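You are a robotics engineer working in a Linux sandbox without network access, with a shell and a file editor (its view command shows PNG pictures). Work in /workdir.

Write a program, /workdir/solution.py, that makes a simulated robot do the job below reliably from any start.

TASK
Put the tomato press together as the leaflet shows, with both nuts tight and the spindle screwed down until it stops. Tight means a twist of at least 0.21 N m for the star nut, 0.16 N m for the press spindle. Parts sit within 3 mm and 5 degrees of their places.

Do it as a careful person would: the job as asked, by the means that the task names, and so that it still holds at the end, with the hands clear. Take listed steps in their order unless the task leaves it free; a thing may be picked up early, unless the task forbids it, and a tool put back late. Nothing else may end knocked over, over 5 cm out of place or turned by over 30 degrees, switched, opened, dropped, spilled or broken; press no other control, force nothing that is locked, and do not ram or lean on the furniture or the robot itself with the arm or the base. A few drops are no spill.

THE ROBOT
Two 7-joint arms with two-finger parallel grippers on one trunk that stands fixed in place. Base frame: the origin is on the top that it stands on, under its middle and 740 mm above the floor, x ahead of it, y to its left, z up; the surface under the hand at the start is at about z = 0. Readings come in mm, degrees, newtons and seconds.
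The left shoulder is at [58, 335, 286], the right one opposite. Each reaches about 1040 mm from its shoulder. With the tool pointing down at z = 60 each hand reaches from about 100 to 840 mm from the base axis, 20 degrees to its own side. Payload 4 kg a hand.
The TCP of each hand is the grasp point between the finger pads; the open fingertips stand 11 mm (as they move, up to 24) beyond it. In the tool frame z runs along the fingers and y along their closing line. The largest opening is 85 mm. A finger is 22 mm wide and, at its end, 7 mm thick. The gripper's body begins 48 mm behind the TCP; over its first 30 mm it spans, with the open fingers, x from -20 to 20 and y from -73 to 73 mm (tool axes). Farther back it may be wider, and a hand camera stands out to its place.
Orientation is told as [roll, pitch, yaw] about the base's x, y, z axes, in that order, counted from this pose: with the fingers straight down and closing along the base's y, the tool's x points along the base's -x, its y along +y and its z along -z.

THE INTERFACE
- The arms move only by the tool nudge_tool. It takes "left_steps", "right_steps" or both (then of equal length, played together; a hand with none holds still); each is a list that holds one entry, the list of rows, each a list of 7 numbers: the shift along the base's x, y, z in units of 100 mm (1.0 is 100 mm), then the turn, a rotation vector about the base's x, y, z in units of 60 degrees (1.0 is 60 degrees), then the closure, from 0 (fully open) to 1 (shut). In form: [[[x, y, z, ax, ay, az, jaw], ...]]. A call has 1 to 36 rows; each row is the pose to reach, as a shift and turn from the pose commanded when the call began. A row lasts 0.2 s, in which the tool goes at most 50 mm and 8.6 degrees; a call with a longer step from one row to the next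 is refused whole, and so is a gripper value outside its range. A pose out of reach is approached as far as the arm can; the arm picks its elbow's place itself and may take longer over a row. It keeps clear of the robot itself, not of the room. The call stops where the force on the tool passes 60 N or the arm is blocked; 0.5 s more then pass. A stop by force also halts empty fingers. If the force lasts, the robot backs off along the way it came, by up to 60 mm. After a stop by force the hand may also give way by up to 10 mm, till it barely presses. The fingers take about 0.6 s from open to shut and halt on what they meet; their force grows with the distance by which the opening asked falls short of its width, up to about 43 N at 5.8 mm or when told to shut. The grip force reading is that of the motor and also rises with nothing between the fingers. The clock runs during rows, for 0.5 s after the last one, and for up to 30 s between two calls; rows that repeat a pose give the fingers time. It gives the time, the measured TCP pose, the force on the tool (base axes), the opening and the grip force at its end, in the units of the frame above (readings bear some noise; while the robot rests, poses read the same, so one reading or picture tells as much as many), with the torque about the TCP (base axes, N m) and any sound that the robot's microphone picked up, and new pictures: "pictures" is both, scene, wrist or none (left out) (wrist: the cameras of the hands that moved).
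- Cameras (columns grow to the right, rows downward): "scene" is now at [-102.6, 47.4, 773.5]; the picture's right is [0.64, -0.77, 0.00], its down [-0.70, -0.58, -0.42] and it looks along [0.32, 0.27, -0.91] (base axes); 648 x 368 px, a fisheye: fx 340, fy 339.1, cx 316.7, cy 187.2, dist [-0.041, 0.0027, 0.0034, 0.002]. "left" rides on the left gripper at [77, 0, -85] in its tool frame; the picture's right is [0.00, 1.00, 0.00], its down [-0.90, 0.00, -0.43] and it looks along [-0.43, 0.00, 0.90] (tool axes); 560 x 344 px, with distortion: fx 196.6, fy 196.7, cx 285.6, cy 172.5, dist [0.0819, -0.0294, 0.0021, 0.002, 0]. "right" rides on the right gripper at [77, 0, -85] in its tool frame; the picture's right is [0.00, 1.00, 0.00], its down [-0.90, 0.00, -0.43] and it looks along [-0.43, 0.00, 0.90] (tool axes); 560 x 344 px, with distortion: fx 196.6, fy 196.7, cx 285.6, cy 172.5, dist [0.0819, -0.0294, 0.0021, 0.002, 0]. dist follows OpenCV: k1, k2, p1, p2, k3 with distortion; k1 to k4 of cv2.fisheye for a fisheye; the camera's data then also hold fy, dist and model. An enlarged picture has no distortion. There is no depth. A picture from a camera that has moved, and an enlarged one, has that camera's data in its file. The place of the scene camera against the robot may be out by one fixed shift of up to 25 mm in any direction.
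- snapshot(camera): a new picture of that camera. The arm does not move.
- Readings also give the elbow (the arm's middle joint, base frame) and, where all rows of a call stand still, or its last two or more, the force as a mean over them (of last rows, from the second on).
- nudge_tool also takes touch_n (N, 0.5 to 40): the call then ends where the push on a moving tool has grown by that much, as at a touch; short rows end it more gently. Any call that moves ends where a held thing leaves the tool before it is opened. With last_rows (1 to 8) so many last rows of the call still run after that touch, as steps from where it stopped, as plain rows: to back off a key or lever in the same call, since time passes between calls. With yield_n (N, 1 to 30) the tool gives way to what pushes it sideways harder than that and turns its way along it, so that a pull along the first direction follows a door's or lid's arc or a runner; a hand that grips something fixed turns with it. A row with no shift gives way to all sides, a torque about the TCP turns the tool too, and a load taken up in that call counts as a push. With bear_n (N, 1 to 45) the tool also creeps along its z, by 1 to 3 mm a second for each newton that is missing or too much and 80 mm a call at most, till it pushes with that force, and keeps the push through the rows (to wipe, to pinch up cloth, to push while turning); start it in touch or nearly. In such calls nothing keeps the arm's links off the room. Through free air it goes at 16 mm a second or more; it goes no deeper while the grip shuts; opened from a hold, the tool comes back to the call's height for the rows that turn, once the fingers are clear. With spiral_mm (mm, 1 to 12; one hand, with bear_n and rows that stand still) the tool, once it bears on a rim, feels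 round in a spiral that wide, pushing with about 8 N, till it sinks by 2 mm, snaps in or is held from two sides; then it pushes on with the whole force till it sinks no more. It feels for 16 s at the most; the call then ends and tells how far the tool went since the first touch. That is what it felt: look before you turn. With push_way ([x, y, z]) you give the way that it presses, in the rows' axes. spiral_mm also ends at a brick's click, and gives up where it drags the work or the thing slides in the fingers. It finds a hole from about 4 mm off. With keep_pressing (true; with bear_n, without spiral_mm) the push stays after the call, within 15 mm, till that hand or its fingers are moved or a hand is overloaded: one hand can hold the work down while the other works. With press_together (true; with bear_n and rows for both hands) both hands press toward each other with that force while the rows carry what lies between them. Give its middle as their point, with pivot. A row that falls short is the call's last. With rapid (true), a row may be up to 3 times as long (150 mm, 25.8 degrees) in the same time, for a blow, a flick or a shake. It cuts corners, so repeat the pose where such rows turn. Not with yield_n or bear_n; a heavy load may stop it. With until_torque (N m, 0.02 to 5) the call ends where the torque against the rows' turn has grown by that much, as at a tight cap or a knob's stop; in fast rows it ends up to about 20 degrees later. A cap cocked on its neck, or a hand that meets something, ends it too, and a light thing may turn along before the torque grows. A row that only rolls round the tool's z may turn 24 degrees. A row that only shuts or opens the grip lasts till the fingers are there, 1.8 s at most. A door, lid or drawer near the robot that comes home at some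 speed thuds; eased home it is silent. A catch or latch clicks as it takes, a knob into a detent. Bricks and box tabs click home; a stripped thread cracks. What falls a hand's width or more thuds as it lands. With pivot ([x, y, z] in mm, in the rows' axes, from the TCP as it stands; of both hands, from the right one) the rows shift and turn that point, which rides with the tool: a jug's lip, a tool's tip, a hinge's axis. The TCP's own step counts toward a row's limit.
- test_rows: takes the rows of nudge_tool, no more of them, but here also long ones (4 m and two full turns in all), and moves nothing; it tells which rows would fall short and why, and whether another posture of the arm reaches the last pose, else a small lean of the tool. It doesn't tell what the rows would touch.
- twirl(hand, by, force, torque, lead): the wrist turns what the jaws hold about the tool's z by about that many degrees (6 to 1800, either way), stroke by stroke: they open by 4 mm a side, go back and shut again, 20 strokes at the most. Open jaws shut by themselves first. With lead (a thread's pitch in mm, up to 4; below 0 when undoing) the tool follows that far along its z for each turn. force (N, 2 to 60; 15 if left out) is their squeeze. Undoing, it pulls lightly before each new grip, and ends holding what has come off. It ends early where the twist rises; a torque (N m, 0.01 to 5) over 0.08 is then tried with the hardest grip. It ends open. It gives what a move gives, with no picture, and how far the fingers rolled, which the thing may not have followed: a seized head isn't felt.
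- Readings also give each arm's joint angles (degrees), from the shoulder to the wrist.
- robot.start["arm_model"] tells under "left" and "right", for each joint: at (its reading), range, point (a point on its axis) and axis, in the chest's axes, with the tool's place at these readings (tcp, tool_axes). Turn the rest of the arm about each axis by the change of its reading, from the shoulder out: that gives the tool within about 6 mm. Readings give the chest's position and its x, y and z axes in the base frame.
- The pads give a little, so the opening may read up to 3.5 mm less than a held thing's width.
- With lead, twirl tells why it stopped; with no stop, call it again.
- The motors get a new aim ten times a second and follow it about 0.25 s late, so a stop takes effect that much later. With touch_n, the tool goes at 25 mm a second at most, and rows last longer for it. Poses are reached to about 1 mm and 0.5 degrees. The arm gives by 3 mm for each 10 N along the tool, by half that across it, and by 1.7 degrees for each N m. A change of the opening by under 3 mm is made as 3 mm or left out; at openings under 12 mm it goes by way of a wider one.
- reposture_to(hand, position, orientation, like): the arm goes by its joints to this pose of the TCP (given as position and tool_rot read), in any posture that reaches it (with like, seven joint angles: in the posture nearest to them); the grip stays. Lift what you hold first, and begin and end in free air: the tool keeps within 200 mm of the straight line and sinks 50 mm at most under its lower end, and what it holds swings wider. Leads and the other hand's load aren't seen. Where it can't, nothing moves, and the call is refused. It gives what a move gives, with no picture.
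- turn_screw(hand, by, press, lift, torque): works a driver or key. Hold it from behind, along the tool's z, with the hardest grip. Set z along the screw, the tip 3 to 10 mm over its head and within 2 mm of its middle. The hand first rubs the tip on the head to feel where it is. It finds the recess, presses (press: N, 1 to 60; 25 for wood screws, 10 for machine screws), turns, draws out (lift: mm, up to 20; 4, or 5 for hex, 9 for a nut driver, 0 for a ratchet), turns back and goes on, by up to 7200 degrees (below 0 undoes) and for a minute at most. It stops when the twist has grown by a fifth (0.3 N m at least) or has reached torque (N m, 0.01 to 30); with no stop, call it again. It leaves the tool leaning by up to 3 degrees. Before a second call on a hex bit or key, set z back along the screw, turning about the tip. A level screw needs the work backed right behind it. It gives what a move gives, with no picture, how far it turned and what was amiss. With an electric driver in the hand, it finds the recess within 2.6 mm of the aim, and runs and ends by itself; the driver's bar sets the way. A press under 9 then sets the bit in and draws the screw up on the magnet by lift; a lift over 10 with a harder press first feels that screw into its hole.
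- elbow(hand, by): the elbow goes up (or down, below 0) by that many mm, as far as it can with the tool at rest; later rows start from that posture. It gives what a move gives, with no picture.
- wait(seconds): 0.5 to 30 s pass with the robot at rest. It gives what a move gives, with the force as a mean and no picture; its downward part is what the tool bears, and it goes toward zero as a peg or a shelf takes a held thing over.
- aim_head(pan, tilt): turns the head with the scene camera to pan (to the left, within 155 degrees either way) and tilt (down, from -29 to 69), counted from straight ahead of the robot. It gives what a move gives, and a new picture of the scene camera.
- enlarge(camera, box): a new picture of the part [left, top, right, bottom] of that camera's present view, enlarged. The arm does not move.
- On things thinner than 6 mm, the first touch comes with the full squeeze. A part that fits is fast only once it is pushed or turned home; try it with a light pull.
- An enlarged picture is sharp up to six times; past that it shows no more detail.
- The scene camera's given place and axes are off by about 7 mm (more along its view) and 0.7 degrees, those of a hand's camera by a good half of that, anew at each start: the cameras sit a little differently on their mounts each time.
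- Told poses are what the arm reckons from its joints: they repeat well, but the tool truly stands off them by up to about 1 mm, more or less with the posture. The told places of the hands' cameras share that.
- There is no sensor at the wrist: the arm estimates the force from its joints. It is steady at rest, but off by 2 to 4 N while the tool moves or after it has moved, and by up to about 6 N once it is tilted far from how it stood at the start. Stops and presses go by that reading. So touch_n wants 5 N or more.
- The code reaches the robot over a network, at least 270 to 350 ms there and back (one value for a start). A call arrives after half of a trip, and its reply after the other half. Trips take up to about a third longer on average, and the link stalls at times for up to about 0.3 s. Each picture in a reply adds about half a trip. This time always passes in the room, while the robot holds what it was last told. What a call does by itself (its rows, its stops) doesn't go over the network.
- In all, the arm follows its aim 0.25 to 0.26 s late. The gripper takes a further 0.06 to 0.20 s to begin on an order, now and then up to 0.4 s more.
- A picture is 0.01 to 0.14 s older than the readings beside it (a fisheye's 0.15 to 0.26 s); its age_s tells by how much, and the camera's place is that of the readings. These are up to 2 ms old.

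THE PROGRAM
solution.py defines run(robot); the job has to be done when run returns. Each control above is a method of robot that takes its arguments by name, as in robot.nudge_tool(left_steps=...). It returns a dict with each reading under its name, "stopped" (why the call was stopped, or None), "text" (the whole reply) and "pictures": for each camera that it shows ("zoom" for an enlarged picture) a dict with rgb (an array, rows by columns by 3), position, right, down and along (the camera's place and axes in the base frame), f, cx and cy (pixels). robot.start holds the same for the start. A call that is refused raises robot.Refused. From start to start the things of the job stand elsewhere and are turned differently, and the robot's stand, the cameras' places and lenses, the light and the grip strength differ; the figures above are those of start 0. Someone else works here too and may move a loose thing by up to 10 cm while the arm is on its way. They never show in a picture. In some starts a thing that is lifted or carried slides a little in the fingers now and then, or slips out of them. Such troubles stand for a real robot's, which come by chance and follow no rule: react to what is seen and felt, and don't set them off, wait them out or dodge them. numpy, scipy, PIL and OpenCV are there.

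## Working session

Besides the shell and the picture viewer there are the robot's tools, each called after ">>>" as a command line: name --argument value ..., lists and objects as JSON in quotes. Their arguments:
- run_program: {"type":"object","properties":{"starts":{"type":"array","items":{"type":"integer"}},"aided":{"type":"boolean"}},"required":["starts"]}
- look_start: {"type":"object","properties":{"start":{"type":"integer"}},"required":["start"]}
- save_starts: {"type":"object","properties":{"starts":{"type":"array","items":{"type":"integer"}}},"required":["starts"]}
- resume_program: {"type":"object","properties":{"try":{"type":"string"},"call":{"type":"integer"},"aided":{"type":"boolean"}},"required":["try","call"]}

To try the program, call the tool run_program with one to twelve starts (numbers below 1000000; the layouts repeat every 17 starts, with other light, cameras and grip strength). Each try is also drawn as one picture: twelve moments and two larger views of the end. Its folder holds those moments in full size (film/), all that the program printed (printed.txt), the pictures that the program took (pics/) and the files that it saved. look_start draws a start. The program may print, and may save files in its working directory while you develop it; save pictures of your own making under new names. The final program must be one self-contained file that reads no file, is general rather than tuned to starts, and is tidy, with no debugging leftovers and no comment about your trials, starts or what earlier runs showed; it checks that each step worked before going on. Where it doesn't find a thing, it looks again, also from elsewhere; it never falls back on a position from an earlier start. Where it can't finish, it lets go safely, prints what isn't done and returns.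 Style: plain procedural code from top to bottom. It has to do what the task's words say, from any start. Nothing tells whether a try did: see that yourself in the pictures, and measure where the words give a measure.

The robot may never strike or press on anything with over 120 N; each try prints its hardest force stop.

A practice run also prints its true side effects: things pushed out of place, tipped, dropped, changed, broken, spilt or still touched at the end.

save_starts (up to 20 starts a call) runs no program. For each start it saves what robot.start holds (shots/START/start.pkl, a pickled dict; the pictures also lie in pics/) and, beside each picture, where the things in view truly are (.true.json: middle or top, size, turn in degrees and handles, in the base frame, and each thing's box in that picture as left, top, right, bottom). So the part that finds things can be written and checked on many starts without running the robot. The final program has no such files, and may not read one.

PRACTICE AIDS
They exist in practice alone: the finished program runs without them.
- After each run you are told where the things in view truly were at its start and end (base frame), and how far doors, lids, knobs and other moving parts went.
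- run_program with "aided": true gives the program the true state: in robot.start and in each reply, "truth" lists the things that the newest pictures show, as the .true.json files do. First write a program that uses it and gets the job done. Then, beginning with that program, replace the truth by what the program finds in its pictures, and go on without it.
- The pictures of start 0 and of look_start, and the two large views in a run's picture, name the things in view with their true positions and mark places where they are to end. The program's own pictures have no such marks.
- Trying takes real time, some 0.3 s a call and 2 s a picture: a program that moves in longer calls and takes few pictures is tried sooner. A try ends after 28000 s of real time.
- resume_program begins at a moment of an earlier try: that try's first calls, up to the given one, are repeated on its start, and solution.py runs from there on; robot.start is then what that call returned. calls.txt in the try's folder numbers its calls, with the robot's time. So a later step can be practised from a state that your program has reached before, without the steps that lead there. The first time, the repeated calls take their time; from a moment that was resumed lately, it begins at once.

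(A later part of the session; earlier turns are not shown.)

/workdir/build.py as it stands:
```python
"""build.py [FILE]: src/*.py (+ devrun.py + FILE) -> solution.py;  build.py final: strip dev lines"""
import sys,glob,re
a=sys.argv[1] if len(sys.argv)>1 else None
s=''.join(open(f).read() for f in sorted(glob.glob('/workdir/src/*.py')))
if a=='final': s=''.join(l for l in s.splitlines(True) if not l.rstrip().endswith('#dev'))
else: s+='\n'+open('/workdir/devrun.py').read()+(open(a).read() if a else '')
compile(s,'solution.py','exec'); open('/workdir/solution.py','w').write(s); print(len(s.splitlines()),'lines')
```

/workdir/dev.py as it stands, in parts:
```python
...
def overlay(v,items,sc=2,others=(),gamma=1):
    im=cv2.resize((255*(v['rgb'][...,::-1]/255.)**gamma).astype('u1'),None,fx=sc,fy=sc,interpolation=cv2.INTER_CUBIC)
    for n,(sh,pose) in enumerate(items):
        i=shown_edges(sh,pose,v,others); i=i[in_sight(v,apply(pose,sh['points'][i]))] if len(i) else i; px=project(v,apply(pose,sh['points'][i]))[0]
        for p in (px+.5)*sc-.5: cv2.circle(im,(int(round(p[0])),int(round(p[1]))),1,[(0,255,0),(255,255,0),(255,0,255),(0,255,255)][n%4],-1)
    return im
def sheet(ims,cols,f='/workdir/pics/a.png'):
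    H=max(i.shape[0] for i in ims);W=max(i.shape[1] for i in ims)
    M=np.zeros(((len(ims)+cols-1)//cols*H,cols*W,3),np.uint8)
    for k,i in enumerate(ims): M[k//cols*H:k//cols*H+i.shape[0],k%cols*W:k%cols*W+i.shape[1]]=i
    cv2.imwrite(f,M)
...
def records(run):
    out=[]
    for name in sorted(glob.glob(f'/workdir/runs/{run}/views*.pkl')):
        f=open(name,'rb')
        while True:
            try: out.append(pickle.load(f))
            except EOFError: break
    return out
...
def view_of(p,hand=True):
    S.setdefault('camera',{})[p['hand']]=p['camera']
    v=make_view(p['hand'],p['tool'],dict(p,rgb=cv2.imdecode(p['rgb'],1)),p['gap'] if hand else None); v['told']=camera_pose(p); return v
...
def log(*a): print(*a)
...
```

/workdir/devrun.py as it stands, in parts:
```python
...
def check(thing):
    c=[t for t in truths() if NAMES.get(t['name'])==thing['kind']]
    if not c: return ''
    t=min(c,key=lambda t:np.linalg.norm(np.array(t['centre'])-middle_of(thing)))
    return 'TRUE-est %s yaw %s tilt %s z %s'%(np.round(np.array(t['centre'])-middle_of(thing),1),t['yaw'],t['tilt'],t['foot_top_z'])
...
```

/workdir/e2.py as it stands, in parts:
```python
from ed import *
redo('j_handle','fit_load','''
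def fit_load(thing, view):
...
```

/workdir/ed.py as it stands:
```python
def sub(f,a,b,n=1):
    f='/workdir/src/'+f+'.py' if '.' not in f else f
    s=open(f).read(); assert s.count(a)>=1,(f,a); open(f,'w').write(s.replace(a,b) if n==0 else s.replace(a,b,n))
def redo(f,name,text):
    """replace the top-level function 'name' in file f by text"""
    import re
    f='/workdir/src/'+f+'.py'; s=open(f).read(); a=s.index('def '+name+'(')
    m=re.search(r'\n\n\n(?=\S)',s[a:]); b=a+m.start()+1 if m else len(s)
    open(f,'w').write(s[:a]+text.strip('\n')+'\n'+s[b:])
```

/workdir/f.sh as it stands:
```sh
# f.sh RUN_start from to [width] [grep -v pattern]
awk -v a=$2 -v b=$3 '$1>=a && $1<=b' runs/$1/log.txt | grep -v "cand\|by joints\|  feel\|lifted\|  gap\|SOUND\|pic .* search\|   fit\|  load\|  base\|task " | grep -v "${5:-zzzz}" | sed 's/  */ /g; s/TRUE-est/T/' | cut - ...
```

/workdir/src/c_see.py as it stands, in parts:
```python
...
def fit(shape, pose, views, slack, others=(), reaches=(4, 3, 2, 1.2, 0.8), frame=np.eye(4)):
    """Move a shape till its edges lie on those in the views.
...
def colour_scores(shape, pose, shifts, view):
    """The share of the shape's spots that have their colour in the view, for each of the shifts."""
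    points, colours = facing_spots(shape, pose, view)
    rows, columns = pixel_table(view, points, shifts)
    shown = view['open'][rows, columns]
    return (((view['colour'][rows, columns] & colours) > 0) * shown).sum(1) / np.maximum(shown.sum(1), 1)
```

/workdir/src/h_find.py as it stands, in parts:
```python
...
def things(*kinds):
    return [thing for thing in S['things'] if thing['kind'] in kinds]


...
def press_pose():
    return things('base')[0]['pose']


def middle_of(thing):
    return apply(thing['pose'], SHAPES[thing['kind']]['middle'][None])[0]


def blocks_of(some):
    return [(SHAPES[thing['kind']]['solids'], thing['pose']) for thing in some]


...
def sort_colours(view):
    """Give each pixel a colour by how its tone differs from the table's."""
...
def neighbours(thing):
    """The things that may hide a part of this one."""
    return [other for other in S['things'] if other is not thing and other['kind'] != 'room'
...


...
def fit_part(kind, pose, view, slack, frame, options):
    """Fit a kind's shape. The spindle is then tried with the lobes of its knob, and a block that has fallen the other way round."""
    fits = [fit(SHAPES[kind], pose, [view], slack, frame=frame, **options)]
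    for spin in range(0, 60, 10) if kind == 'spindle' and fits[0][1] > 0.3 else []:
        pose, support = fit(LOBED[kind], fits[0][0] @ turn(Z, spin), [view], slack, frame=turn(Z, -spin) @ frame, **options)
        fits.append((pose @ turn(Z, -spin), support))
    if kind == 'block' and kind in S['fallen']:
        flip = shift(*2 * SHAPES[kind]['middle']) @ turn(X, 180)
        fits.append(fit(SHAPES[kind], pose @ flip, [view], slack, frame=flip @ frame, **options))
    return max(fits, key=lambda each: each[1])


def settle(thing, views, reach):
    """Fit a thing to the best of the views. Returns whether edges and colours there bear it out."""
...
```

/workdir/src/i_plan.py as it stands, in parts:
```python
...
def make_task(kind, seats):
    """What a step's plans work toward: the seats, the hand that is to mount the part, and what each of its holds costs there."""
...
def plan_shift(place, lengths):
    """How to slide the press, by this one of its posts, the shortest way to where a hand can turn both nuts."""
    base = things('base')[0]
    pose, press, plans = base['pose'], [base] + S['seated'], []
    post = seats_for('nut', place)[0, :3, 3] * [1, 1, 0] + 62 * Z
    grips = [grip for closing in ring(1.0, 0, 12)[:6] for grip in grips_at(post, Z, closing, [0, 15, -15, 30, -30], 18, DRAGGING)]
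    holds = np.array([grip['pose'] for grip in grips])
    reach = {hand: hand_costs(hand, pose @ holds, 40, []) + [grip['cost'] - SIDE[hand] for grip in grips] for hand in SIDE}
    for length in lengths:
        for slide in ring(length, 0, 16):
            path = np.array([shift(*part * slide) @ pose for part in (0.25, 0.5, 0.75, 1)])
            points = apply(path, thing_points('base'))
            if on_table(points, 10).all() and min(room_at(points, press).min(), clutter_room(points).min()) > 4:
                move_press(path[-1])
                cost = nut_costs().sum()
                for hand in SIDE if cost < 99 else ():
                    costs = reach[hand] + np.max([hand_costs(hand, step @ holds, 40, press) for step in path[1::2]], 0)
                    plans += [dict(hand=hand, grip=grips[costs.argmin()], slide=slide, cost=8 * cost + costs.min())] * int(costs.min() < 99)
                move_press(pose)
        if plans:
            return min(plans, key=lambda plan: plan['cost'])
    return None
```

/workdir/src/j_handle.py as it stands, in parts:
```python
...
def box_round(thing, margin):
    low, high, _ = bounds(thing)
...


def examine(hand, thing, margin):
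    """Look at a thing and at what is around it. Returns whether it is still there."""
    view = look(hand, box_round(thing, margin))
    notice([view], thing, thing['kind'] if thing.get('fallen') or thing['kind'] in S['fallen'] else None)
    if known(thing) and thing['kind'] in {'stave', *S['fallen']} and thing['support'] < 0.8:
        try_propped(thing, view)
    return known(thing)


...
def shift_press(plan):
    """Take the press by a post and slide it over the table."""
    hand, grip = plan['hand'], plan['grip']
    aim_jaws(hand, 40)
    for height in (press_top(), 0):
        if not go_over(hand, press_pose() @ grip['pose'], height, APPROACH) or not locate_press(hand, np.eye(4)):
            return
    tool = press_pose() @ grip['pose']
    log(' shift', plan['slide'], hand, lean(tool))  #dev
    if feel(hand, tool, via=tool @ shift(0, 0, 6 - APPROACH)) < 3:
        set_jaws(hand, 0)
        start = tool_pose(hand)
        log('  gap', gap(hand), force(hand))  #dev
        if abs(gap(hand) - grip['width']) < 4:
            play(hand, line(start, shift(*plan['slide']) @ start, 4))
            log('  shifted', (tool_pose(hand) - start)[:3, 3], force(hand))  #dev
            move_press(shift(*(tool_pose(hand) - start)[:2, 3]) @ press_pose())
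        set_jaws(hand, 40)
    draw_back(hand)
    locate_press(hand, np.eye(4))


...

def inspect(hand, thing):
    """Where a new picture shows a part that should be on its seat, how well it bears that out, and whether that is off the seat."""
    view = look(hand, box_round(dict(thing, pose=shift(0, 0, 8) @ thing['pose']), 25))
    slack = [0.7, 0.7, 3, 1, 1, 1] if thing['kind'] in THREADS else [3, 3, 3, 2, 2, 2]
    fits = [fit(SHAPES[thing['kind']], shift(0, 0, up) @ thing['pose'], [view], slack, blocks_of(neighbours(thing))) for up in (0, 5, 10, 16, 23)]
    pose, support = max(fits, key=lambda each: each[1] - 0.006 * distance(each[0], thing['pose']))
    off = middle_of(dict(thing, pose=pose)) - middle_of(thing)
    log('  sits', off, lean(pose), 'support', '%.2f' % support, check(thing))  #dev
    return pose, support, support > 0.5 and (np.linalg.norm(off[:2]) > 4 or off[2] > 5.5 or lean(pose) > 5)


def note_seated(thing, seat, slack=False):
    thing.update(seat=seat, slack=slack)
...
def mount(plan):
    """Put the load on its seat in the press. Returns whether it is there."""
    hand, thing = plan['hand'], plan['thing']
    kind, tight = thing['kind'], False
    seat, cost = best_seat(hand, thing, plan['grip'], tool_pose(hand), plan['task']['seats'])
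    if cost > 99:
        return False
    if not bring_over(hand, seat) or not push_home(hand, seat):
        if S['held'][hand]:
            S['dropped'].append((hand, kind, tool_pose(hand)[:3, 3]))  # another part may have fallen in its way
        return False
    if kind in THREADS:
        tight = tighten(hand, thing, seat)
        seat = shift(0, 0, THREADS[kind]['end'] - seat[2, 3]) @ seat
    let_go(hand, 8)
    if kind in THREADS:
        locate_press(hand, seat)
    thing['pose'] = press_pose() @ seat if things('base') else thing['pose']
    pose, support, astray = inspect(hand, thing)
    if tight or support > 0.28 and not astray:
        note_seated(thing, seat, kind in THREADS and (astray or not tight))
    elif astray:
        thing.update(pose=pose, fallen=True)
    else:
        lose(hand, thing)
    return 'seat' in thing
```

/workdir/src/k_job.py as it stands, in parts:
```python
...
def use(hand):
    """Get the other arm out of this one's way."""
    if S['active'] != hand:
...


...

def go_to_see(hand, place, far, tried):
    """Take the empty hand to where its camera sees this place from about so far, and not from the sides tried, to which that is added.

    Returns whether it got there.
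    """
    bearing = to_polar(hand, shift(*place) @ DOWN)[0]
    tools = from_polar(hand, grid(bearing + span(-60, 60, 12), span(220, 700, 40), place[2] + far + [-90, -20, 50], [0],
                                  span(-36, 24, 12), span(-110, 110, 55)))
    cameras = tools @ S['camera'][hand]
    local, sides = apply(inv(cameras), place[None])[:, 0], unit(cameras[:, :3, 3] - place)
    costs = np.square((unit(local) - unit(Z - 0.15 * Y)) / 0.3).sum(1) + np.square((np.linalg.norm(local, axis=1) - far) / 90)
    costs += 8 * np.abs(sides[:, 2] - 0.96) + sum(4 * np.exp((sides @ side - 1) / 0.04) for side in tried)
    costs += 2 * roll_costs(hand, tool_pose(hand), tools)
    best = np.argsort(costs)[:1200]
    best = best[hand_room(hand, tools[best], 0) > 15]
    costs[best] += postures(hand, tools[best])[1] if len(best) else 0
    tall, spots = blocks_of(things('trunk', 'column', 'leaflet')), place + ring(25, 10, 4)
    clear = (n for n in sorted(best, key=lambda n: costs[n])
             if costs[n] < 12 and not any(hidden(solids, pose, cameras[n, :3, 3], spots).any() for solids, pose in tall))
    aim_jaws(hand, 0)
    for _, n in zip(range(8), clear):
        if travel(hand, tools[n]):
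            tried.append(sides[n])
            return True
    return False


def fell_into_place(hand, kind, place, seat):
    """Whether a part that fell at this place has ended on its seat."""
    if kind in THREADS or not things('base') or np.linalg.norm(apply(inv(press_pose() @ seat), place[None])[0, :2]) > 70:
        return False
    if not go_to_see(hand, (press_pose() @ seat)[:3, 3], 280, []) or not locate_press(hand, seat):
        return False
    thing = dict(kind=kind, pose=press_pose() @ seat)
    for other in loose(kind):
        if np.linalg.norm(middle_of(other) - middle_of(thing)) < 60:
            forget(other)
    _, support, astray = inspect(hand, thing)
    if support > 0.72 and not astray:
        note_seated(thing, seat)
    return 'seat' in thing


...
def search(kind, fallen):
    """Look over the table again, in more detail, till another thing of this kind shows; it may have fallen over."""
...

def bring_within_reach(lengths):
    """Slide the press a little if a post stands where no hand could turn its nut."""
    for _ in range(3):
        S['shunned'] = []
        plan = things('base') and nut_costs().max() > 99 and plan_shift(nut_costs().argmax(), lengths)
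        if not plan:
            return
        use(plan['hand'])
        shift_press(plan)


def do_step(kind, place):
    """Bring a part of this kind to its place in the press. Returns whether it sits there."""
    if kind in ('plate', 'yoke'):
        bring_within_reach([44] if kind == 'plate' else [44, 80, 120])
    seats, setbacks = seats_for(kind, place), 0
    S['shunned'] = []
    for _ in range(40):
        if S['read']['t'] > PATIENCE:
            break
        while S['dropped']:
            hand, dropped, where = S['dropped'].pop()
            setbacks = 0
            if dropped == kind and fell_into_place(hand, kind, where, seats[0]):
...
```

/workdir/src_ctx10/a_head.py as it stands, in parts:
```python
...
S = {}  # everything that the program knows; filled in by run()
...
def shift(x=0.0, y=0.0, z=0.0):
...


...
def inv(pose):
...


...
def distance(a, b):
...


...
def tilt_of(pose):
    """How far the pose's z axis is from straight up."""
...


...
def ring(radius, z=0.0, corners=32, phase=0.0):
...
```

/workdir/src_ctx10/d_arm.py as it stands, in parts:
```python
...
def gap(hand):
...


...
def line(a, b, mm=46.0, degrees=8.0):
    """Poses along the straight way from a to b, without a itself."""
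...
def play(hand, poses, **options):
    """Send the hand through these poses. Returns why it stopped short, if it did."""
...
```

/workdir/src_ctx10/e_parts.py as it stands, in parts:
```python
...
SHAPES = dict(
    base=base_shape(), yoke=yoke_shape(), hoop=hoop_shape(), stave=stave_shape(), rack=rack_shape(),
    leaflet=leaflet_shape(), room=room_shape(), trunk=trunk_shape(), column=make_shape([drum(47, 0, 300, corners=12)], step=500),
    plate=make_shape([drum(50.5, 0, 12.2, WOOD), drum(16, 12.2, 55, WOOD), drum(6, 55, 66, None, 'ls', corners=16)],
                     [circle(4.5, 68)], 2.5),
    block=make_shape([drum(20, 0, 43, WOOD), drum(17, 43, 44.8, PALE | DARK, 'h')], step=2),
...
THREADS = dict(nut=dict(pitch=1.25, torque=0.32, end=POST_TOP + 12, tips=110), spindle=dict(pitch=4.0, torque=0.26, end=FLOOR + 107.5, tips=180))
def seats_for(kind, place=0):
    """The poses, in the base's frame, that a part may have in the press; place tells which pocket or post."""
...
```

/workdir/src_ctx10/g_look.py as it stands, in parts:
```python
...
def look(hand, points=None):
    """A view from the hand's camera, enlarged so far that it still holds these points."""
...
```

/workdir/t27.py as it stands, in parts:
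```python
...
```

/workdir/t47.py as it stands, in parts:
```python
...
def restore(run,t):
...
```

View /workdir/pics/a.png

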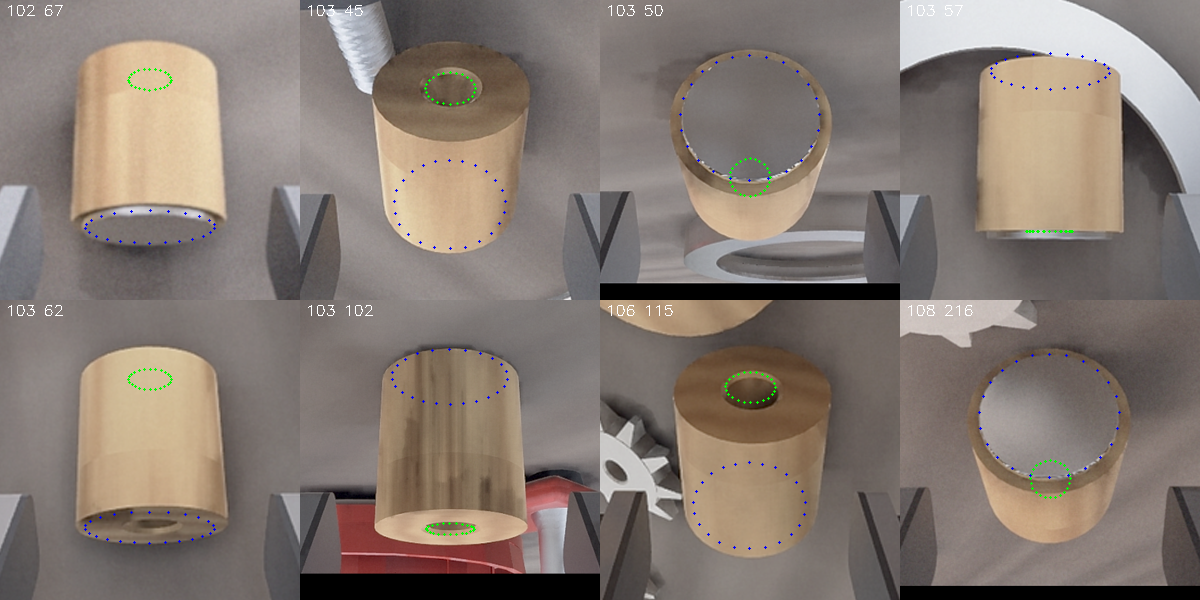

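```bash
cd /workdir; cat > /tmp/e.py <<'EOF'
from ed import *
sub('h_find','''        fits.append(fit(SHAPES[kind], pose @ flip, [view], slack, frame=flip @ frame, **options))
    return''','''        fits.append(fit(SHAPES[kind], pose @ flip, [view], slack, frame=flip @ frame, **options))
        return max(fits, key=lambda each: each[1] * colour_scores(SHAPES[kind], each[0], np.zeros((1, 3)), view)[0])
    return''')
redo('j_handle','inspect','''
def inspect(hand, thing):
    """Where a new picture shows a part that should be on its seat, how well it bears that out, and whether that is off the seat."""
    view = look(hand, box_round(dict(thing, pose=shift(0, 0, 8) @ thing['pose']), 25))
    sort_colours(view)
    slack, options = [0.7, 0.7, 3, 1, 1, 1] if thing['kind'] in THREADS else [3, 3, 3, 2, 2, 2], dict(others=blocks_of(neighbours(thing)))
    fits = [fit_part(thing['kind'], shift(0, 0, up) @ thing['pose'], view, slack, np.eye(4), options) for up in (0, 5, 10, 16, 23)]
    pose, support = max(fits, key=lambda each: each[1] - 0.006 * distance(each[0], thing['pose']))
    off, tilt = middle_of(dict(thing, pose=pose)) - middle_of(thing), tilt_of(inv(thing['pose']) @ pose)
    log('  sits', off, tilt, 'support', '%.2f' % support, check(thing))  #dev
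    return pose, support, support > 0.5 and (np.linalg.norm(off[:2]) > 4 or off[2] > 5.5 or tilt > 5)
''')
EOF
PYTHONPATH=/workdir python3 /tmp/e.py; python3 build.py x4.py
cat > tt.py <<'EOF'
from t47 import *
import dev, glob
dev.check=lambda t:''
def mlog(*a): print('   ',*[np.round(x,1) if isinstance(x,(float,np.ndarray)) else x for x in a])
dev.log=lambda *a:None
for r,i in (('022_start102',67),('022_start103',45),('022_start103',50),('022_start103',57),('022_start103',62),('022_start103',102),('022_start106',115),('022_start108',216)):
    R=records(r); p=R[i]; restore(r,p['t']); S.update(things=p['things'],fallen={'block'}); th=[t for t in p['things'] if t['kind']=='block'][0]; v=view_of(p); sort_colours(v)
    a=th['pose'][:3,2].copy(); th['fallen']=True
    ok=settle(th,[v],3); print(r,i,ok,round(th['support'],2),round(th['likeness'],2),'flipped' if a@th['pose'][:3,2]<0 else 'same')
# inspect on all recorded pictures
dev.log=mlog
for r in ('022_start103','022_start106','021_start89','021_start96','021_start97','021_start91'):
    R=records(r)
    for i,p in enumerate(R):
        if p['tag']!='inspect': continue
        S.update(things=p['things'],table=p['table'],seated=[t for t in p['things'] if 'seat' in t],fallen={'block'}); 
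        c=[t for t in p['things'] if t['kind'] in ('block','spindle') and 'seat' not in t and not t.get('hand') and np.linalg.norm(middle_of(t)[:2]-press_pose()[:2,3])<8]
        if not c: continue
        v=view_of(p); dev.look=lambda *a:v
        print(r,i,round(p['t']),c[0]['kind'],end=''); inspect(p['hand'],c[0])
EOF
python3 tt.py; grep -h -A0 "sits" runs/021_start89/log.txt | sed -n '2p;$p'
```

```text
2462 lines
022_start102 67 True 0.73 0.65 same
022_start103 45 True 1.0 1.0 same
022_start103 50 True 1.0 0.95 same
022_start103 57 True 0.87 0.87 flipped
022_start103 62 True 1.0 1.0 flipped
022_start103 102 True 0.97 0.97 same
022_start106 115 True 0.99 0.99 same
022_start108 216 True 1.0 0.9 same
022_start103 117 783 block      sits [-0.2 -0.3  0.8] 0.3 support 0.96 
022_start106 141 630 block      sits [ 1.1 -0.5  3.3] 0.4 support 0.30 
021_start89 32 270 block      sits [ 0.1 -0.2  0.9] 0.0 support 0.94 
021_start89 222 2011 spindle      sits [ 0.1  0.2 -2.3] 0.4 support 0.96 
021_start96 22 127 block      sits [-0.4  0.5  0.7] 0.2 support 0.92 
021_start96 217 1849 spindle      sits [ 0.2  0.1 -2.1] 0.4 support 0.91 
021_start97 22 128 block      sits [0.7 0.6 1.2] 0.3 support 0.93 
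021_start97 214 1724 spindle      sits [-0.2  0.2 -0.3] 0.2 support 0.96 
021_start91 32 188 block      sits [ 1.4 -0.1  1. ] 0.4 support 0.96 
021_start91 215 1779 spindle      sits [ 0.5  0.4 -1.8] 0.5 support 0.95 
--
2011   sits [0.9 1.2 0.8] 1.4 support 0.58 
```

```bash
cd /workdir; sh f.sh 022_start106 575 640 170 'fit \|cand' | tail -30; cat > tt.py <<'EOF'
from dev import *
R=records('022_start106'); ims=[]
for i in (131,137,140,141):
    p=R[i]; v=view_of(p); ims.append(overlay(v,[(SHAPES['block'],t['pose']) for t in p['things'] if t['kind']=='block'],1.0))
sheet(ims,2)
EOF
python3 tt.py
```

```text
581 pic 130 examine
583 pic 131 examine
583 pick block left [301.1 52.6 20. ] aim 1 lean 50.0 open 51 T [-0.1 0.4 -0. ] yaw 130.0 tilt 90 z [-8.0, 48.0]
594 pic 132 check_load
594 pic 133 lower
597 pic 134 check_load
606 pic 135 examine
608 pic 136 examine
608 pick block left [327.1 74.8 22.4] aim None lean 20.0 open 51 T [-0.1 -0.8 0.6] yaw 98.0 tilt 0 z [0.0, 45.0]
618 pic 137 check_load
618 pic 138 locate_press
623 pic 139 check_load
623 pic 140 locate_press
627 seat height [ 0.3 -6.7]
630 pic 141 inspect
630 sits [ 0.8 -0.2 -1. ] 0.9 support 0.35 T [ 2. 1.4 -56.3] yaw 155.0 tilt 0 z [18.0, 63.0]
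630 STEP stave 0 cpu 101
```

View /workdir/pics/a.png

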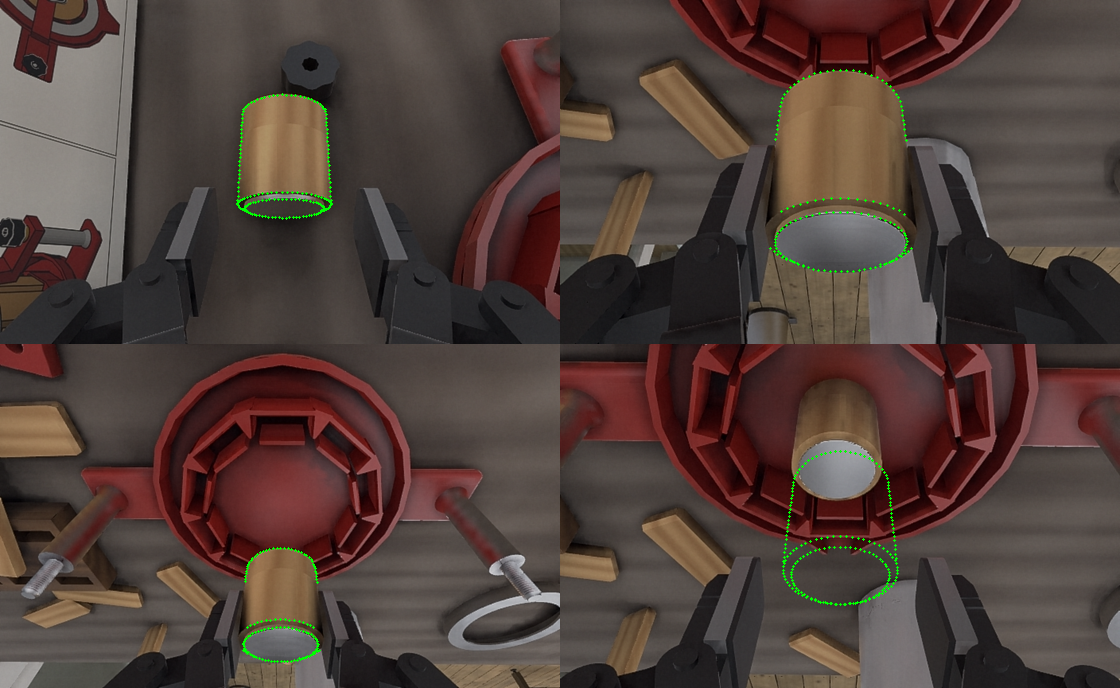

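```bash
cd /workdir; cat > tt.py <<'EOF'
import glob,re,collections,numpy as np
D=collections.defaultdict(list)
for f in sorted(glob.glob('runs/0[12][0-9]_start*/log.txt')):
    if f<'runs/018': continue
    kind=None
    for l in open(f):
        if ' STEP ' in l: kind=l.split()[2]
        if ' sits ' in l:
            s=float(re.search(r'support (\S+)',l).group(1)); D[kind].append((s,f[5:-8],l.split()[0]))
for k,v in D.items():
    v.sort(); print(k,len(v),np.percentile([x[0] for x in v],[5,25,50]).round(2),v[:6])
EOF
python3 tt.py
```

```text
plate 29 [0.59 0.66 0.72] [(0.47, '022_start102', '194'), (0.59, '020_start82', '101'), (0.6, '018_start52', '126'), (0.61, '018_start64', '97'), (0.64, '021_start96', '97'), (0.65, '019_start55', '190')]
block 33 [0.35 0.87 0.92] [(0.34, '022_start103', '639'), (0.35, '019_start63', '123'), (0.35, '022_start102', '249'), (0.35, '022_start106', '630'), (0.43, '022_start100', '418'), (0.44, '022_start108', '719')]
stave 277 [0.82 0.88 0.91] [(0.45, '020_start78', '334'), (0.56, '022_start102', '496'), (0.59, '022_start103', '816'), (0.61, '022_start102', '534'), (0.72, '022_start100', '634'), (0.74, '018_start54', '532')]
hoop 32 [0.92 0.95 0.97] [(0.91, '018_start64', '883'), (0.91, '022_start102', '1104'), (0.93, '018_start54', '1023'), (0.93, '022_start107', '882'), (0.94, '020_start84', '906'), (0.95, '019_start55', '1429')]
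yoke 31 [0.53 0.8  0.87] [(0.3, '022_start103', '1358'), (0.34, '022_start100', '978'), (0.72, '021_start97', '1026'), (0.75, '021_start85', '1376'), (0.76, '019_start55', '1458'), (0.77, '021_start89', '1321')]
nut 58 [0.82 0.85 0.87] [(0.8, '022_start104', '1659'), (0.81, '022_start105', '1272'), (0.81, '022_start106', '2298'), (0.82, '020_start76', '1128'), (0.82, '022_start102', '2028'), (0.83, '021_start92', '1335')]
spindle 26 [0.5  0.54 0.58] [(0.46, '018_start54', '1782'), (0.5, '020_start68', '1900'), (0.51, '021_start91', '1779'), (0.51, '022_start104', '1981'), (0.54, '019_start57', '1767'), (0.54, '019_start60', '1787')]
```

```bash
cd /workdir; grep -h " sits " runs/019_start63/log.txt | sed -n 1,2p; for a in "022_start103 639" "022_start102 249" "022_start100 418" "022_start108 719" "022_start103 1358" "022_start100 978" "020_start78 334" "022_start102 194" "022_start102 496"; do set -- $a; echo -n "$1: "; grep -h "^$2 .* sits " runs/$1/log.txt; done; ls runs/019_start63 runs/020_start78; sh f.sh 019_start63 110 135 200 'fit \|cand'
```

```text
98   sits [ 1.  -0.1  3.6] 0.1 support 0.78 
123   sits [-0.7 -0.1  0.4] 0.4 support 0.35 
022_start103: 639   sits [-0.3  1.1  0.5] 0.5 support 0.34 TRUE-est [ -50.4 -190.   -73.8] yaw -137.0 tilt 180 z [0.0, 45.0]
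022_start102: 249   sits [-1.4 -0.2 -0.8] 0.2 support 0.35 TRUE-est [ 194.3 -122.4  -77.4] yaw 61.0 tilt 90 z [-8.0, 48.0]
022_start100: 418   sits [ 0.3 -1.1  4.1] 0.3 support 0.43 TRUE-est [  5.9  -9.7 -56.3] yaw 46.0 tilt 0 z [18.0, 63.0]
022_start108: 719   sits [ 0.   0.4 22.8] 0.4 support 0.44 TRUE-est [113.7 -59.8 -77.3] yaw 150.0 tilt 90 z [-3.0, 43.0]
022_start103: 1358   sits [-0.2 -0.9  1.2] 1.2 support 0.30 TRUE-est [ 95.3  19.8 -25. ] yaw -145.0 tilt 32 z [-1.0, 191.0]
022_start100: 978   sits [-0.1  1.2  0.3] 0.4 support 0.34 TRUE-est [106.   14.4 -86. ] yaw 74.0 tilt 32 z [-1.0, 69.0]
020_start78: 334   sits [-0.5  0.8  4.9] 0.4 support 0.45 
022_start102: 194   sits [0.5 0.7 0.5] 0.1 support 0.47 TRUE-est [0.6 1.5 2.2] yaw -61.0 tilt 0 z [18.0, 86.0]
022_start102: 496   sits [-0.3  0.7  0.5] 1.5 support 0.56 TRUE-est [ 88.6 -11.2 -43.7] yaw -111.0 tilt 113 z [-2.0, 49.0]
runs/019_start63:
calls.txt
film.png
log.txt
printed.txt
solution.py

runs/020_start78:
calls.txt
film.png
log.txt
printed.txt
solution.py
114 STOPPED nudge_tool stopped in row 3 (left hand): the held thing left the tool; the commanded pose is now the measured one
120 lost block 0.0
123 pic 18 locate_press
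123 pic 19 inspect
123 sits [-0.7 -0.1 0.4] 0.4 support 0.35 
125 pic 20 hunt
```

```bash
cd /workdir; cat > /tmp/e.py <<'EOF'
from ed import *
import re
s=open('/workdir/src/k_job.py').read()
a=s.index('def go_to_see('); b=s.index('def fell_into_place(')
g=s[a:b]; open('/workdir/src/k_job.py','w').write(s[:a]+s[b:])
sub('j_handle','def examine(',g+'def examine(')
sub('j_handle','''    pose, support, astray = inspect(hand, thing)
    if tight or support > 0.28 and not astray:''','''    pose, support, astray = inspect(hand, thing)
    if support < 0.55 and not tight and go_to_see(hand, middle_of(thing), 250, []):
        pose, support, astray = max((pose, support, astray), inspect(hand, thing), key=lambda each: each[1])
    if tight or support > 0.42 and not astray:''')
EOF
PYTHONPATH=/workdir python3 /tmp/e.py; python3 build.py x4.py; cat t34.py all.sh; sed -n 1,200p mock.py
```

```text
2464 lines
from mock import *
def sim(s,verbose=False):
    start(s,verbose); out=[]; t0=time.time()
    for kind,place in JOB:
        t=M['t']; M['notes']=[]
        if verbose: print('STEP',kind,place)
        M['stop']=None; ok=do_step(kind,place)
        out.append(f"{kind[:2]}{M['t']-t:.0f}"+('' if M['notes'] in (['sL1','sL'],[kind[0]+'L']) else ''.join('/'+n for n in M['notes']))+('' if ok else 'FAIL'+str([middle_of(t).round().astype(int).tolist() for t in things(kind) if 'seat' not in t][:2])+('HELD' if S['held']['left'] or S['held']['right'] else '')))
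        if not ok:
            th=S['held']['left'] or S['held']['right'] or (loose(kind) or [None])[0]; S['held']=dict(left=None,right=None)
            if th: th.update(hand=None,seat=seats_for(kind,place)[0]); S['seated'].append(th); follow_base()
    print(s,'cpu',round(time.time()-t0),'t',round(M['t']),'rep',M.pop('nrep',0),' '.join(out),flush=True)
for s in [int(a) for a in sys.argv[1:]]: sim(s,len(sys.argv)==2)
python3 $1 0 1 2 3 4 5 6 7 8 > /tmp/o1 2>&1 &  python3 $1 9 10 11 12 13 14 15 16 > /tmp/o2 2>&1; wait; cat /tmp/o1 /tmp/o2 | cut -c1-${2:-500}
"""Kinematic mock of the robot with perfect sight: runs the real planning code offline."""
from t27 import *
import dev, copy
G=vars(dev)
class Refused(Exception): pass
M=dict(verbose=False)
def publish():
    r=dict(S['read'],stopped=None,text='twist',t=M['t'])
    for h in SIDE:
        T=forward(h,M['q'][h][None])[0][0]
        r[h+'_position']=T[:3,3].tolist(); r[h+'_tool_rot']=Rotation.from_matrix(T[:3,:3]@DOWN[:3,:3]).as_euler('xyz',degrees=True).tolist()
        r[h+'_joint angles']=M['q'][h].tolist(); r[h+'_finger_gap']=M['gap'][h]
    return r
class Robot:
    Refused=Refused
    def nudge_tool(self,**k):
        h='left' if 'left_steps' in k else 'right'; rows=np.array(k[h+'_steps'][0]); T0=tool_pose(h); last=T0
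        for row in rows:
            T=twist(np.r_[0,0,0,np.radians(row[3:6]*60)])@T0; T[:3,3]=T0[:3,3]+100*row[:3]
            if 'touch_n' in k and M.get('stop') is not None and T[2,3]<M['stop']: T[2,3]=M['stop']
            q,miss,pl=solve(h,T,M['q'][h][None],6); M['q'][h]=q[0]
            if miss[0]>2: M['notes'].append('short%.0f'%miss[0])
            M['t']+=max(.2,distance(last,T)/25) if 'touch_n' in k else .2; last=T
        M['t']+=.85
        want=85*(1-rows[-1,6]); T=forward(h,M['q'][h][None])[0][0]
        if want<M['gap'][h]:
            held=S['held'][h]; w=M['gap'][h] if held else 0
            if not held and want==0 and len(rows)==2:
                for th in loose(*COUNTS):
                    for g in grips_on(th['kind']) if th['kind'] in TOPPLED and distance(th['pose'],T)<200 else []:
                        P=th['pose']@turn(Z,heading(th['pose'][2,:3])-90 if th['kind'] in ROUND and lean(th['pose'])>10 else 0)@g['pose']
                        if distance(P,T)<2 and angle(P,T)<2: w=g['width']
                if not w and len(rows)==2 and 60<T[2,3]<95 and distance(T,press_pose())<200: w=18
            want=max(want,w)
        M['gap'][h]=want
        return publish()
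    def reposture_to(self,hand,position,orientation,like):
        M['nrep']=M.get('nrep',0)+1; M['t']+=1+np.abs(M['q'][hand]-like).max()/20; M['q'][hand]=np.array(like); return publish()
    def elbow(self,**k):
        M['notes'].append('elbow'); return publish()
    def twirl(self,**k):
        M['t']+=40; return dict(publish(),stopped='torque asked')
def mock_look(hand,points=None):
    M['t']+=.5
    for th in filter(None,S['held'].values()): th['pose']=tool_pose(th['hand'])@th['grip']
def mlog(*a):
    if a[0]==' shift': M['notes'].append('shift%s'%a[1].round()[:2])
    if a[0]==' drag': M['notes'].append('drag')
    if a[0]==' pick': M['notes'].append(a[1][0]+a[2][0].upper()+str(a[5] or ''))
    if M['verbose']: print('%.0f'%M['t'],*[np.round(x,1) if isinstance(x,(float,np.ndarray)) else x for x in a])
def complete(s):
    """replace the seen parts by the truth where the survey missed or misplaced them"""
    for t in truth(s):
        k=NAMES.get(t['name'])
        if k in ('yoke','nut') and len(things(k))<COUNTS[k] and all(np.linalg.norm(middle_of(x)-t['centre'])>20 for x in things(k)):
            S['things'].append(dict(kind=k,blur=1,support=1,pose=shift(*t['centre'][:2],0)@turn(Z,t['yaw'])))
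        if k=='stave' and len(things(k))<COUNTS[k] and all(np.linalg.norm(middle_of(x)-t['centre'])>15 for x in things(k)) and t['centre'][2]<7:
            S['things'].append(dict(kind=k,blur=1,support=1,pose=shift(*t['centre'])@turn(Z,t['yaw'])@turn(X,90)))
def start(s,verbose=False):
    model(s); complete(s); [t.update(support=1) for t in S['things']]; M.update(t=40.,notes=[],verbose=verbose,gap=dict(left=0.,right=0.),q={h:joints(h) for h in SIDE})
    S.update(robot=Robot(),jaw=dict(left=1.,right=1.),shunned=[],dropped=[],fallen=set(),active='left')
    G.update(look=mock_look,notice=lambda *a,**k:None,check_load=lambda h:(mock_look(h),still_held(h))[1],locate_press=lambda h,s:(mock_look(h),True)[1],search=lambda *k:M['notes'].append('search'),log=mlog,inspect=lambda h,t:(t['pose'],1.,False),check=lambda t:'')
    S['read']=publish()
    for h in ('right','left'):
        polar=to_polar(h,tool_pose(h)); play(h,line(tool_pose(h),from_polar(h,[[polar[0],min(polar[1],400),LOOKOUT_HEIGHT,*polar[3:]]])[0]))
    survey_()
    M['t']=40.
survey_=G['job_survey']


def wrap_(name):
    f=G[name]
    def g(hand,*a,**k):
        r=f(hand,*a,**k)
        if (r is None or r is False) and M['verbose'] and (name!='way_by_rows' or len(a[-1])>1):
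            print('   NO',name,hand,*[(to_polar(hand,x).round() if x.shape==(4,4) else x.round()) if isinstance(x,np.ndarray) else x for x in a])
        return r
    G[name]=g
for n_ in ('way_up','way_by_joints','way_by_rows','go_over','travel'): wrap_(n_)
_ph=G['push_home']
def mock_push(hand,seat):
    M['stop']=(press_pose()@seat@inv(S['held'][hand]['grip']))[2,3]; r=_ph(hand,seat); M['stop']=None; return r
G['push_home']=mock_push
```

```bash
cd /workdir; cat > /tmp/e.py <<'EOF'
from ed import *
redo('i_plan','nut_costs','''
def nut_costs(margin):
    """What it costs at worst to turn each nut, if its post stands off by this much."""
    return np.array([max(make_task('nut', shift(*off) @ seats_for('nut', place))['cost'] for off in ring(margin, 0, 4)) for place in (0, 1)])
''')
sub('i_plan','cost = nut_costs().sum()','cost = nut_costs(9).sum()')
redo('k_job','bring_within_reach','''
def bring_within_reach(margin, lengths):
    """Slide the press a little if a post stands where no hand could turn its nut, or only just."""
    for _ in range(3):
        S['shunned'] = []
        plan = things('base') and nut_costs(margin).max() > 99 and plan_shift(nut_costs(margin).argmax(), lengths)
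        if not plan:
            return
        use(plan['hand'])
        shift_press(plan)
''')
sub('k_job','''    if kind in ('plate', 'yoke'):
        bring_within_reach([44] if kind == 'plate' else [44, 80, 120])
''','''    if kind in ('plate', 'yoke', 'nut'):
        bring_within_reach(0 if kind == 'nut' else 4, [20, 34, 46] + [64, 84, 120] * (kind != 'plate'))
''')
sub('j_handle',"if abs(gap(hand) - grip['width']) < 4:\n            play(hand, line(start, shift(*plan['slide']) @ start, 4))","if 14 < gap(hand) < 32:  # the post, or the yoke's foot on it\n            play(hand, line(start, shift(*plan['slide']) @ start, 4))")
EOF
PYTHONPATH=/workdir python3 /tmp/e.py; python3 build.py x4.py; time sh all.sh t34.py 330
```

```text
2465 lines
0 cpu 40 t 1264 rep 28 pl51/pL1/pL bl29 st31 st54 st54 st59 st85/sL2/sL1/sL st59 st53 st53 st87/sL2/sL1/sL st104/drag/drag/drag/sL1/sL ho58/hL1/hL yo59/yL1/yL nu120 nu114 sp155
1 cpu 20 t 1263 rep 34 pl48 bl27 st30 st30 st65 st82/sL2/sL1/sL st79/sL2/sL1/sL st85/sL2/sL1/sL st94/sL2/sL1/sL st83/sL2/sL1/sL st82/sL2/sL1/sL st64 ho26 yo26 nu157/nL1/nL1/nL nu110 sp133
2 cpu 18 t 1197 rep 23 pl52 bl62/bR1/bL st33 st85/sL2/sL1/sL st54 st57 st83/sL2/sL1/sL st61 st56 st54 st58 st56 ho51/hL1/hL yo27 nu111 nu107 sp148
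3 cpu 22 t 1275 rep 27 pl71/pR1/pL bl23 st33 st56 st54 st78/sL2/sL1/sL st63 st76/sL2/sL1/sL st77/sL2/sL1/sL st54 st129/yL1/sL2/sL1/sL st82/drag/sL1/sL ho26 yo27 nu139/nL1/nL nu112 sp136
Traceback (most recent call last):
  File "/workdir/t34.py", line 13, in <module>
    for s in [int(a) for a in sys.argv[1:]]: sim(s,len(sys.argv)==2)
                                             ~~~^^^^^^^^^^^^^^^^^^^^
  File "/workdir/t34.py", line 7, in sim
    M['stop']=None; ok=do_step(kind,place)
                       ~~~~~~~^^^^^^^^^^^^
  File "/workdir/src/k_job.py", line 189, in do_step
    hunt(hand, dropped, where)
    ~~~~^^^^^^^^^^^^^^^^^^^^^^
  File "/workdir/src/k_job.py", line 108, in hunt
    if go_to_see(hand, place, far, tried):
       ~~~~~~~~~^^^^^^^^^^^^^^^^^^^^^^^^^
  File "/workdir/src/j_handle.py", line 18, in go_to_see
    cameras = tools @ S['camera'][hand]
                      ~~~~~~~~~~~^^^^^^
KeyError: 'left'
9 cpu 18 t 1143 rep 21 pl31 bl24 st29 st64 st58 st54 st73/sL2/sL1/sL st74/sL2/sL1/sL st53 st77/sL2/sL1/sL st57 st67 ho49/hL1/hL yo34 nu110 nu112 sp139
10 cpu 19 t 1022 rep 19 pl31 bl28 st37 st27 st27 st27 st29 st55 st75/sL2/sL1/sL st54 st57 st72/drag/sL1/sL ho48/hL1/hL yo27 nu111 nu121 sp158
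11 cpu 18 t 1229 rep 28 pl34 bl28 st59 st61 st74/sL2/sL1/sL st60 st58 st56 st57 st101/sL2/sL1/sL st59 st77/drag/sL1/sL ho57/hL1/hL yo26 nu117 nu121 sp143
12 cpu 20 t 1239 rep 27 pl29 bl32 st67 st68 st56 st55 st56 st77/sL2/sL1/sL st54 st54 st122/yL1/sL2/sL1/sL st58 ho51/hL1/hL yo26 nu136/nL1/nL nu108 sp150
13 cpu 20 t 1261 rep 28 pl39 bl41 st52 st55 st80/sL2/sL1/sL st78/sL2/sL1/sL st54 st85/sL2/sL1/sL st75/sL2/sL1/sL st54 st61 st73/drag/sL1/sL ho29 yo53/yL1/yL nu123 nu129 sp139
14 cpu 16 t 1136 rep 23 pl30 bl28 st65 st55 st59 st83/sL2/sL1/sL st64 st79/sL2/sL1/sL st77/sL2/sL1/sL st77/sL2/sL1/sL st61 st80/drag/sL1/sL ho50/hL1/hL yo27 nu114 nu0/search/searchFAIL[] sp147
15 cpu 18 t 1255 rep 33 pl50 bl74/bR1/bL st67 st55 st58 st53 st86/sL2/sL1/sL st81/sL2/sL1/sL st76/sL2/sL1/sL st56 st58 st72/drag/sL1/sL ho27 yo27 nu153/nR1/nL nu110 sp111
16 cpu 18 t 1253 rep 34 pl28 bl72/bL1/bL st33 st27 st55 st56 st88/sL2/sL1/sL st69 st79/sL2/sL1/sL st83/sL2/sL1/sL st83/sL2/sL1/sL st58 ho27 yo26 nu166/nR1/nL nu119 sp143
real	2m30.812s
user	4m25.931s
sys	0m0.358s
```

```bash
cd /workdir; sed -i "s/    S.update(robot=Robot(),/    S['camera']={h:np.array([[0,-.9,-.43,77],[1,0,0,0],[0,-.43,.9,-85],[0,0,0,1.]]) for h in SIDE}\n    S.update(robot=Robot(),/" mock.py; python3 t34.py 4 2>&1 | grep -v "task\|feel\|gap\|lifted\|seat h" | grep -B12 -A6 "lost\|shift" | cut -c1-200 | head -70
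```

```text
(no output)
```

```bash
cd /workdir; python3 t34.py 4 > /tmp/o4 2>&1; tail -1 /tmp/o4 | cut -c1-400; python3 t34.py 3 4 2>&1 | cut -c1-400 & python3 t34.py 5 6 7 8 | cut -c1-400; wait
```

```text
4 cpu 28 t 1363 rep 56 pl89/pR1/pL bl74/bR1/bL st32 st72 st77/sL2/sL1/sL st81/sL2/sL1/sL st65 st59 st83/sL2/sL1/sL st54 st59 st93/sL2/sL1/sL ho73/hL/hL yo26 nu116 nu108 sp161
3 cpu 24 t 1275 rep 27 pl71/pR1/pL bl23 st33 st56 st54 st78/sL2/sL1/sL st63 st76/sL2/sL1/sL st77/sL2/sL1/sL st54 st129/yL1/sL2/sL1/sL st82/drag/sL1/sL ho26 yo27 nu139/nL1/nL nu112 sp136
4 cpu 24 t 1363 rep 56 pl89/pR1/pL bl74/bR1/bL st32 st72 st77/sL2/sL1/sL st81/sL2/sL1/sL st65 st59 st83/sL2/sL1/sL st54 st59 st93/sL2/sL1/sL ho73/hL/hL yo26 nu116 nu108 sp161
5 cpu 19 t 1253 rep 33 pl37 bl29 st67 st63 st63 st52 st58 st100/sL2/sL1/sL st53 st92/sL2/sL1/sL st57 st104/yL1/sL2/sL1/sL ho26 yo25 nu114 nu122 sp152
6 cpu 26 t 1261 rep 24 pl47/shift[42. 18.]/pL bl50/bL1/bL st57 st65 st60 st60 st62 st58 st78/sL2/sL1/sL st87/sL2/sL1/sL st63 st79/sL2/sL1/sL ho26 yo29 nu141/nL1/nL nu112 sp147
7 cpu 29 t 1289 rep 30 pl48 bl27 st64 st82/sL2/sL1/sL st61 st61 st77/sL2/sL1/sL st55 st55 st121/yL1/sL2/sL1/sL st99/drag/sL2/sL1/sL st72/drag/sL1/sL ho55/hL1/hL yo27 nu115 nu112 sp116
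8 cpu 17 t 1140 rep 34 pl28 bl30 st26 st27 st71 st68 st80/sL2/sL1/sL st58 st53 st63 st78/sL2/sL1/sL st67 ho27 yo27 nu132/nL1/nL nu115 sp150
```

```bash
cd /workdir; sed -n '/STEP hoop/,/STEP yoke/p' /tmp/o4 | cut -c1-220
```

```text
STEP hoop 0
878  task left 1.4
   NO way_by_rows left [-45. 215. 161.   5.  14. -18.] [-134.  305.  153.    0.    0. -106.] [ 49.  12.   0. 127.   4.  56.  11.] [133.  13.  -1. 125.   0.  42. 106.] [None, np.float64(161.403824931305), 200, 270, 350, 4
878   by joints 4 [ 49.  12.   0. 127.   4.  56.  11.] [133.  13.  -1. 125.   0.  42. 106.]
894  pick hoop left [-95.3 142.4   8. ] aim None lean 0.0 open 30.5 
896   feel  [0. 0. 0.] [0. 0. 0.]
897   gap 19.5 [0. 0. 0.] [0. 0. 0.]
899   lifted 19.5 [0. 0. 0.] [0.0, 0.0, 0.0]
   NO way_by_rows left [-134.  305.  157.    0.   -0. -106.] [ -32.  292.  162.    0.    0. -102.] [133.  13.  -1. 125.   0.  43. 106.] [ 31.  10.  -1. 126.   0.  44. 103.] [None, np.float64(162.3764894330851), 200, 270,
   NO way_by_joints left [133.  13.  -1. 125.   0.  43. 106.] [ 31.  10.  -1. 126.   0.  44. 103.]
899   by joints None [133.  25.  -0. 131.   1.  23. 106.] [ 31.  10.  -1. 126.   0.  44. 103.]
   NO travel left [ -32.  292.  162.    0.    0. -102.] [ 31.  10.  -1. 126.   0.  44. 103.]
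   NO go_over left [ -32.  292.  133.    0.    0. -102.] 133.8
   NO way_by_rows left [-134.  305.  157.    0.   -0. -106.] [ 45. 433. 157.   0.  -0. -85.] [133.  13.  -1. 125.   0.  43. 106.] [-45.  26.  -0. 102.   0.  51.  85.] [None, np.float64(156.57659793737787), 200, 270, 350,
   NO way_by_joints left [133.  13.  -1. 125.   0.  43. 106.] [-45.  26.  -0. 102.   0.  51.  85.]
899   by joints None [133.  25.  -0. 131.   1.  23. 106.] [-45.  26.  -0. 102.   0.  51.  85.]
   NO travel left [ 45. 433. 157.   0.  -0. -85.] [-45.  26.  -0. 102.   0.  51.  85.]
   NO go_over left [ 45. 433.  29.   0.  -0. -85.] 128.0
   NO way_by_rows left [-134.  305.  157.    0.   -0. -106.] [ 53. 413. 157.   0.  -0. -13.] [133.  13.  -1. 125.   0.  43. 106.] [-54.  24.  -0. 106.   0.  50.  13.] [None, np.float64(156.57659793737787), 200, 270, 350,
   NO way_by_joints left [133.  13.  -1. 125.   0.  43. 106.] [-54.  24.  -0. 106.   0.  50.  13.]
899   by joints None [133.  25.  -0. 131.   1.  23. 106.] [-54.  24.  -0. 106.   0.  50.  13.]
   NO travel left [ 53. 413. 157.   0.  -0. -13.] [-54.  24.  -0. 106.   0.  50.  13.]
   NO go_over left [ 53. 413.  29.   0.  -0. -13.] 128.0
   NO way_by_rows left [-134.  305.  157.    0.   -0. -106.] [  36.  410.  157.    0.   -0. -136.] [133.  13.  -1. 125.   0.  43. 106.] [-37.  24.  -0. 106.   0.  50. 136.] [None, np.float64(156.57659793737787), 200, 270
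   NO way_by_joints left [133.  13.  -1. 125.   0.  43. 106.] [-37.  24.  -0. 106.   0.  50. 136.]
899   by joints None [133.  25.  -0. 131.   1.  23. 106.] [-37.  24.  -0. 106.   0.  50. 136.]
   NO travel left [  36.  410.  157.    0.   -0. -136.] [-37.  24.  -0. 106.   0.  50. 136.]
   NO go_over left [  36.  410.   29.    0.   -0. -136.] 128.0
   NO way_by_rows left [-134.  305.  157.    0.   -0. -106.] [ 51. 387. 157.   0.  -0.  49.] [133.  13.  -1. 125.   0.  43. 106.] [-52.  22.  -0. 111.   0.  48. -49.] [None, np.float64(156.57659793737787), 200, 270, 350,
   NO way_by_joints left [133.  13.  -1. 125.   0.  43. 106.] [-52.  22.  -0. 111.   0.  48. -49.]
899   by joints None [133.  25.  -0. 131.   1.  23. 106.] [-52.  22.  -0. 111.   0.  48. -49.]
   NO travel left [ 51. 387. 157.   0.  -0.  49.] [-52.  22.  -0. 111.   0.  48. -49.]
   NO go_over left [ 51. 387.  29.   0.  -0.  49.] 128.0
   NO way_by_rows left [-134.  305.  157.    0.   -0. -106.] [ 43. 537. 157.   0.  -0. -83.] [133.  13.  -1. 125.   0.  43. 106.] [-43.  38.   0.  80.  -0.  61.  84.] [None, np.float64(156.57659793737787), 200, 270, 350,
   NO way_by_joints left [133.  13.  -1. 125.   0.  43. 106.] [-43.  38.   0.  80.  -0.  61.  84.]
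899   by joints None [133.  25.  -0. 131.   1.  23. 106.] [-43.  38.   0.  80.  -0.  61.  84.]
   NO travel left [ 43. 537. 157.   0.  -0. -83.] [-43.  38.   0.  80.  -0.  61.  84.]
   NO go_over left [ 43. 537.  29.   0.  -0. -83.] 128.0
906   feel  [0. 0. 0.] [0. 0. 0.]
911  task left 1.4
920  pick hoop left [-95.3 142.4   8. ] aim None lean 0.0 open 30.5 
922   feel  [0. 0. 0.] [0. 0. 0.]
924   gap 19.5 [0. 0. 0.] [0. 0. 0.]
925   lifted 19.5 [0. 0. 0.] [0.0, 0.0, 0.0]
   NO way_by_rows left [-140.  289.  157.   -0.   -0.   50.] [-32. 292. 162.   0.   0.  78.] [151.  11.  14. 128.  -4.  42. -45.] [ 31.  10.  -1. 126.   0.  44. -77.] [None, np.float64(162.3764894330851), 200, 270, 350, 
925   by joints 4 [146.  24.   9. 134. -10.  22. -39.] [ 31.  10.  -1. 126.   0.  44. -77.]
944   feel  [-0.  0.  0.] [0. 0. 0.]
948   feel  [-0.  0.  6.] [0. 0. 0.]
948   seat height [0. 0.]
STEP yoke 0
```

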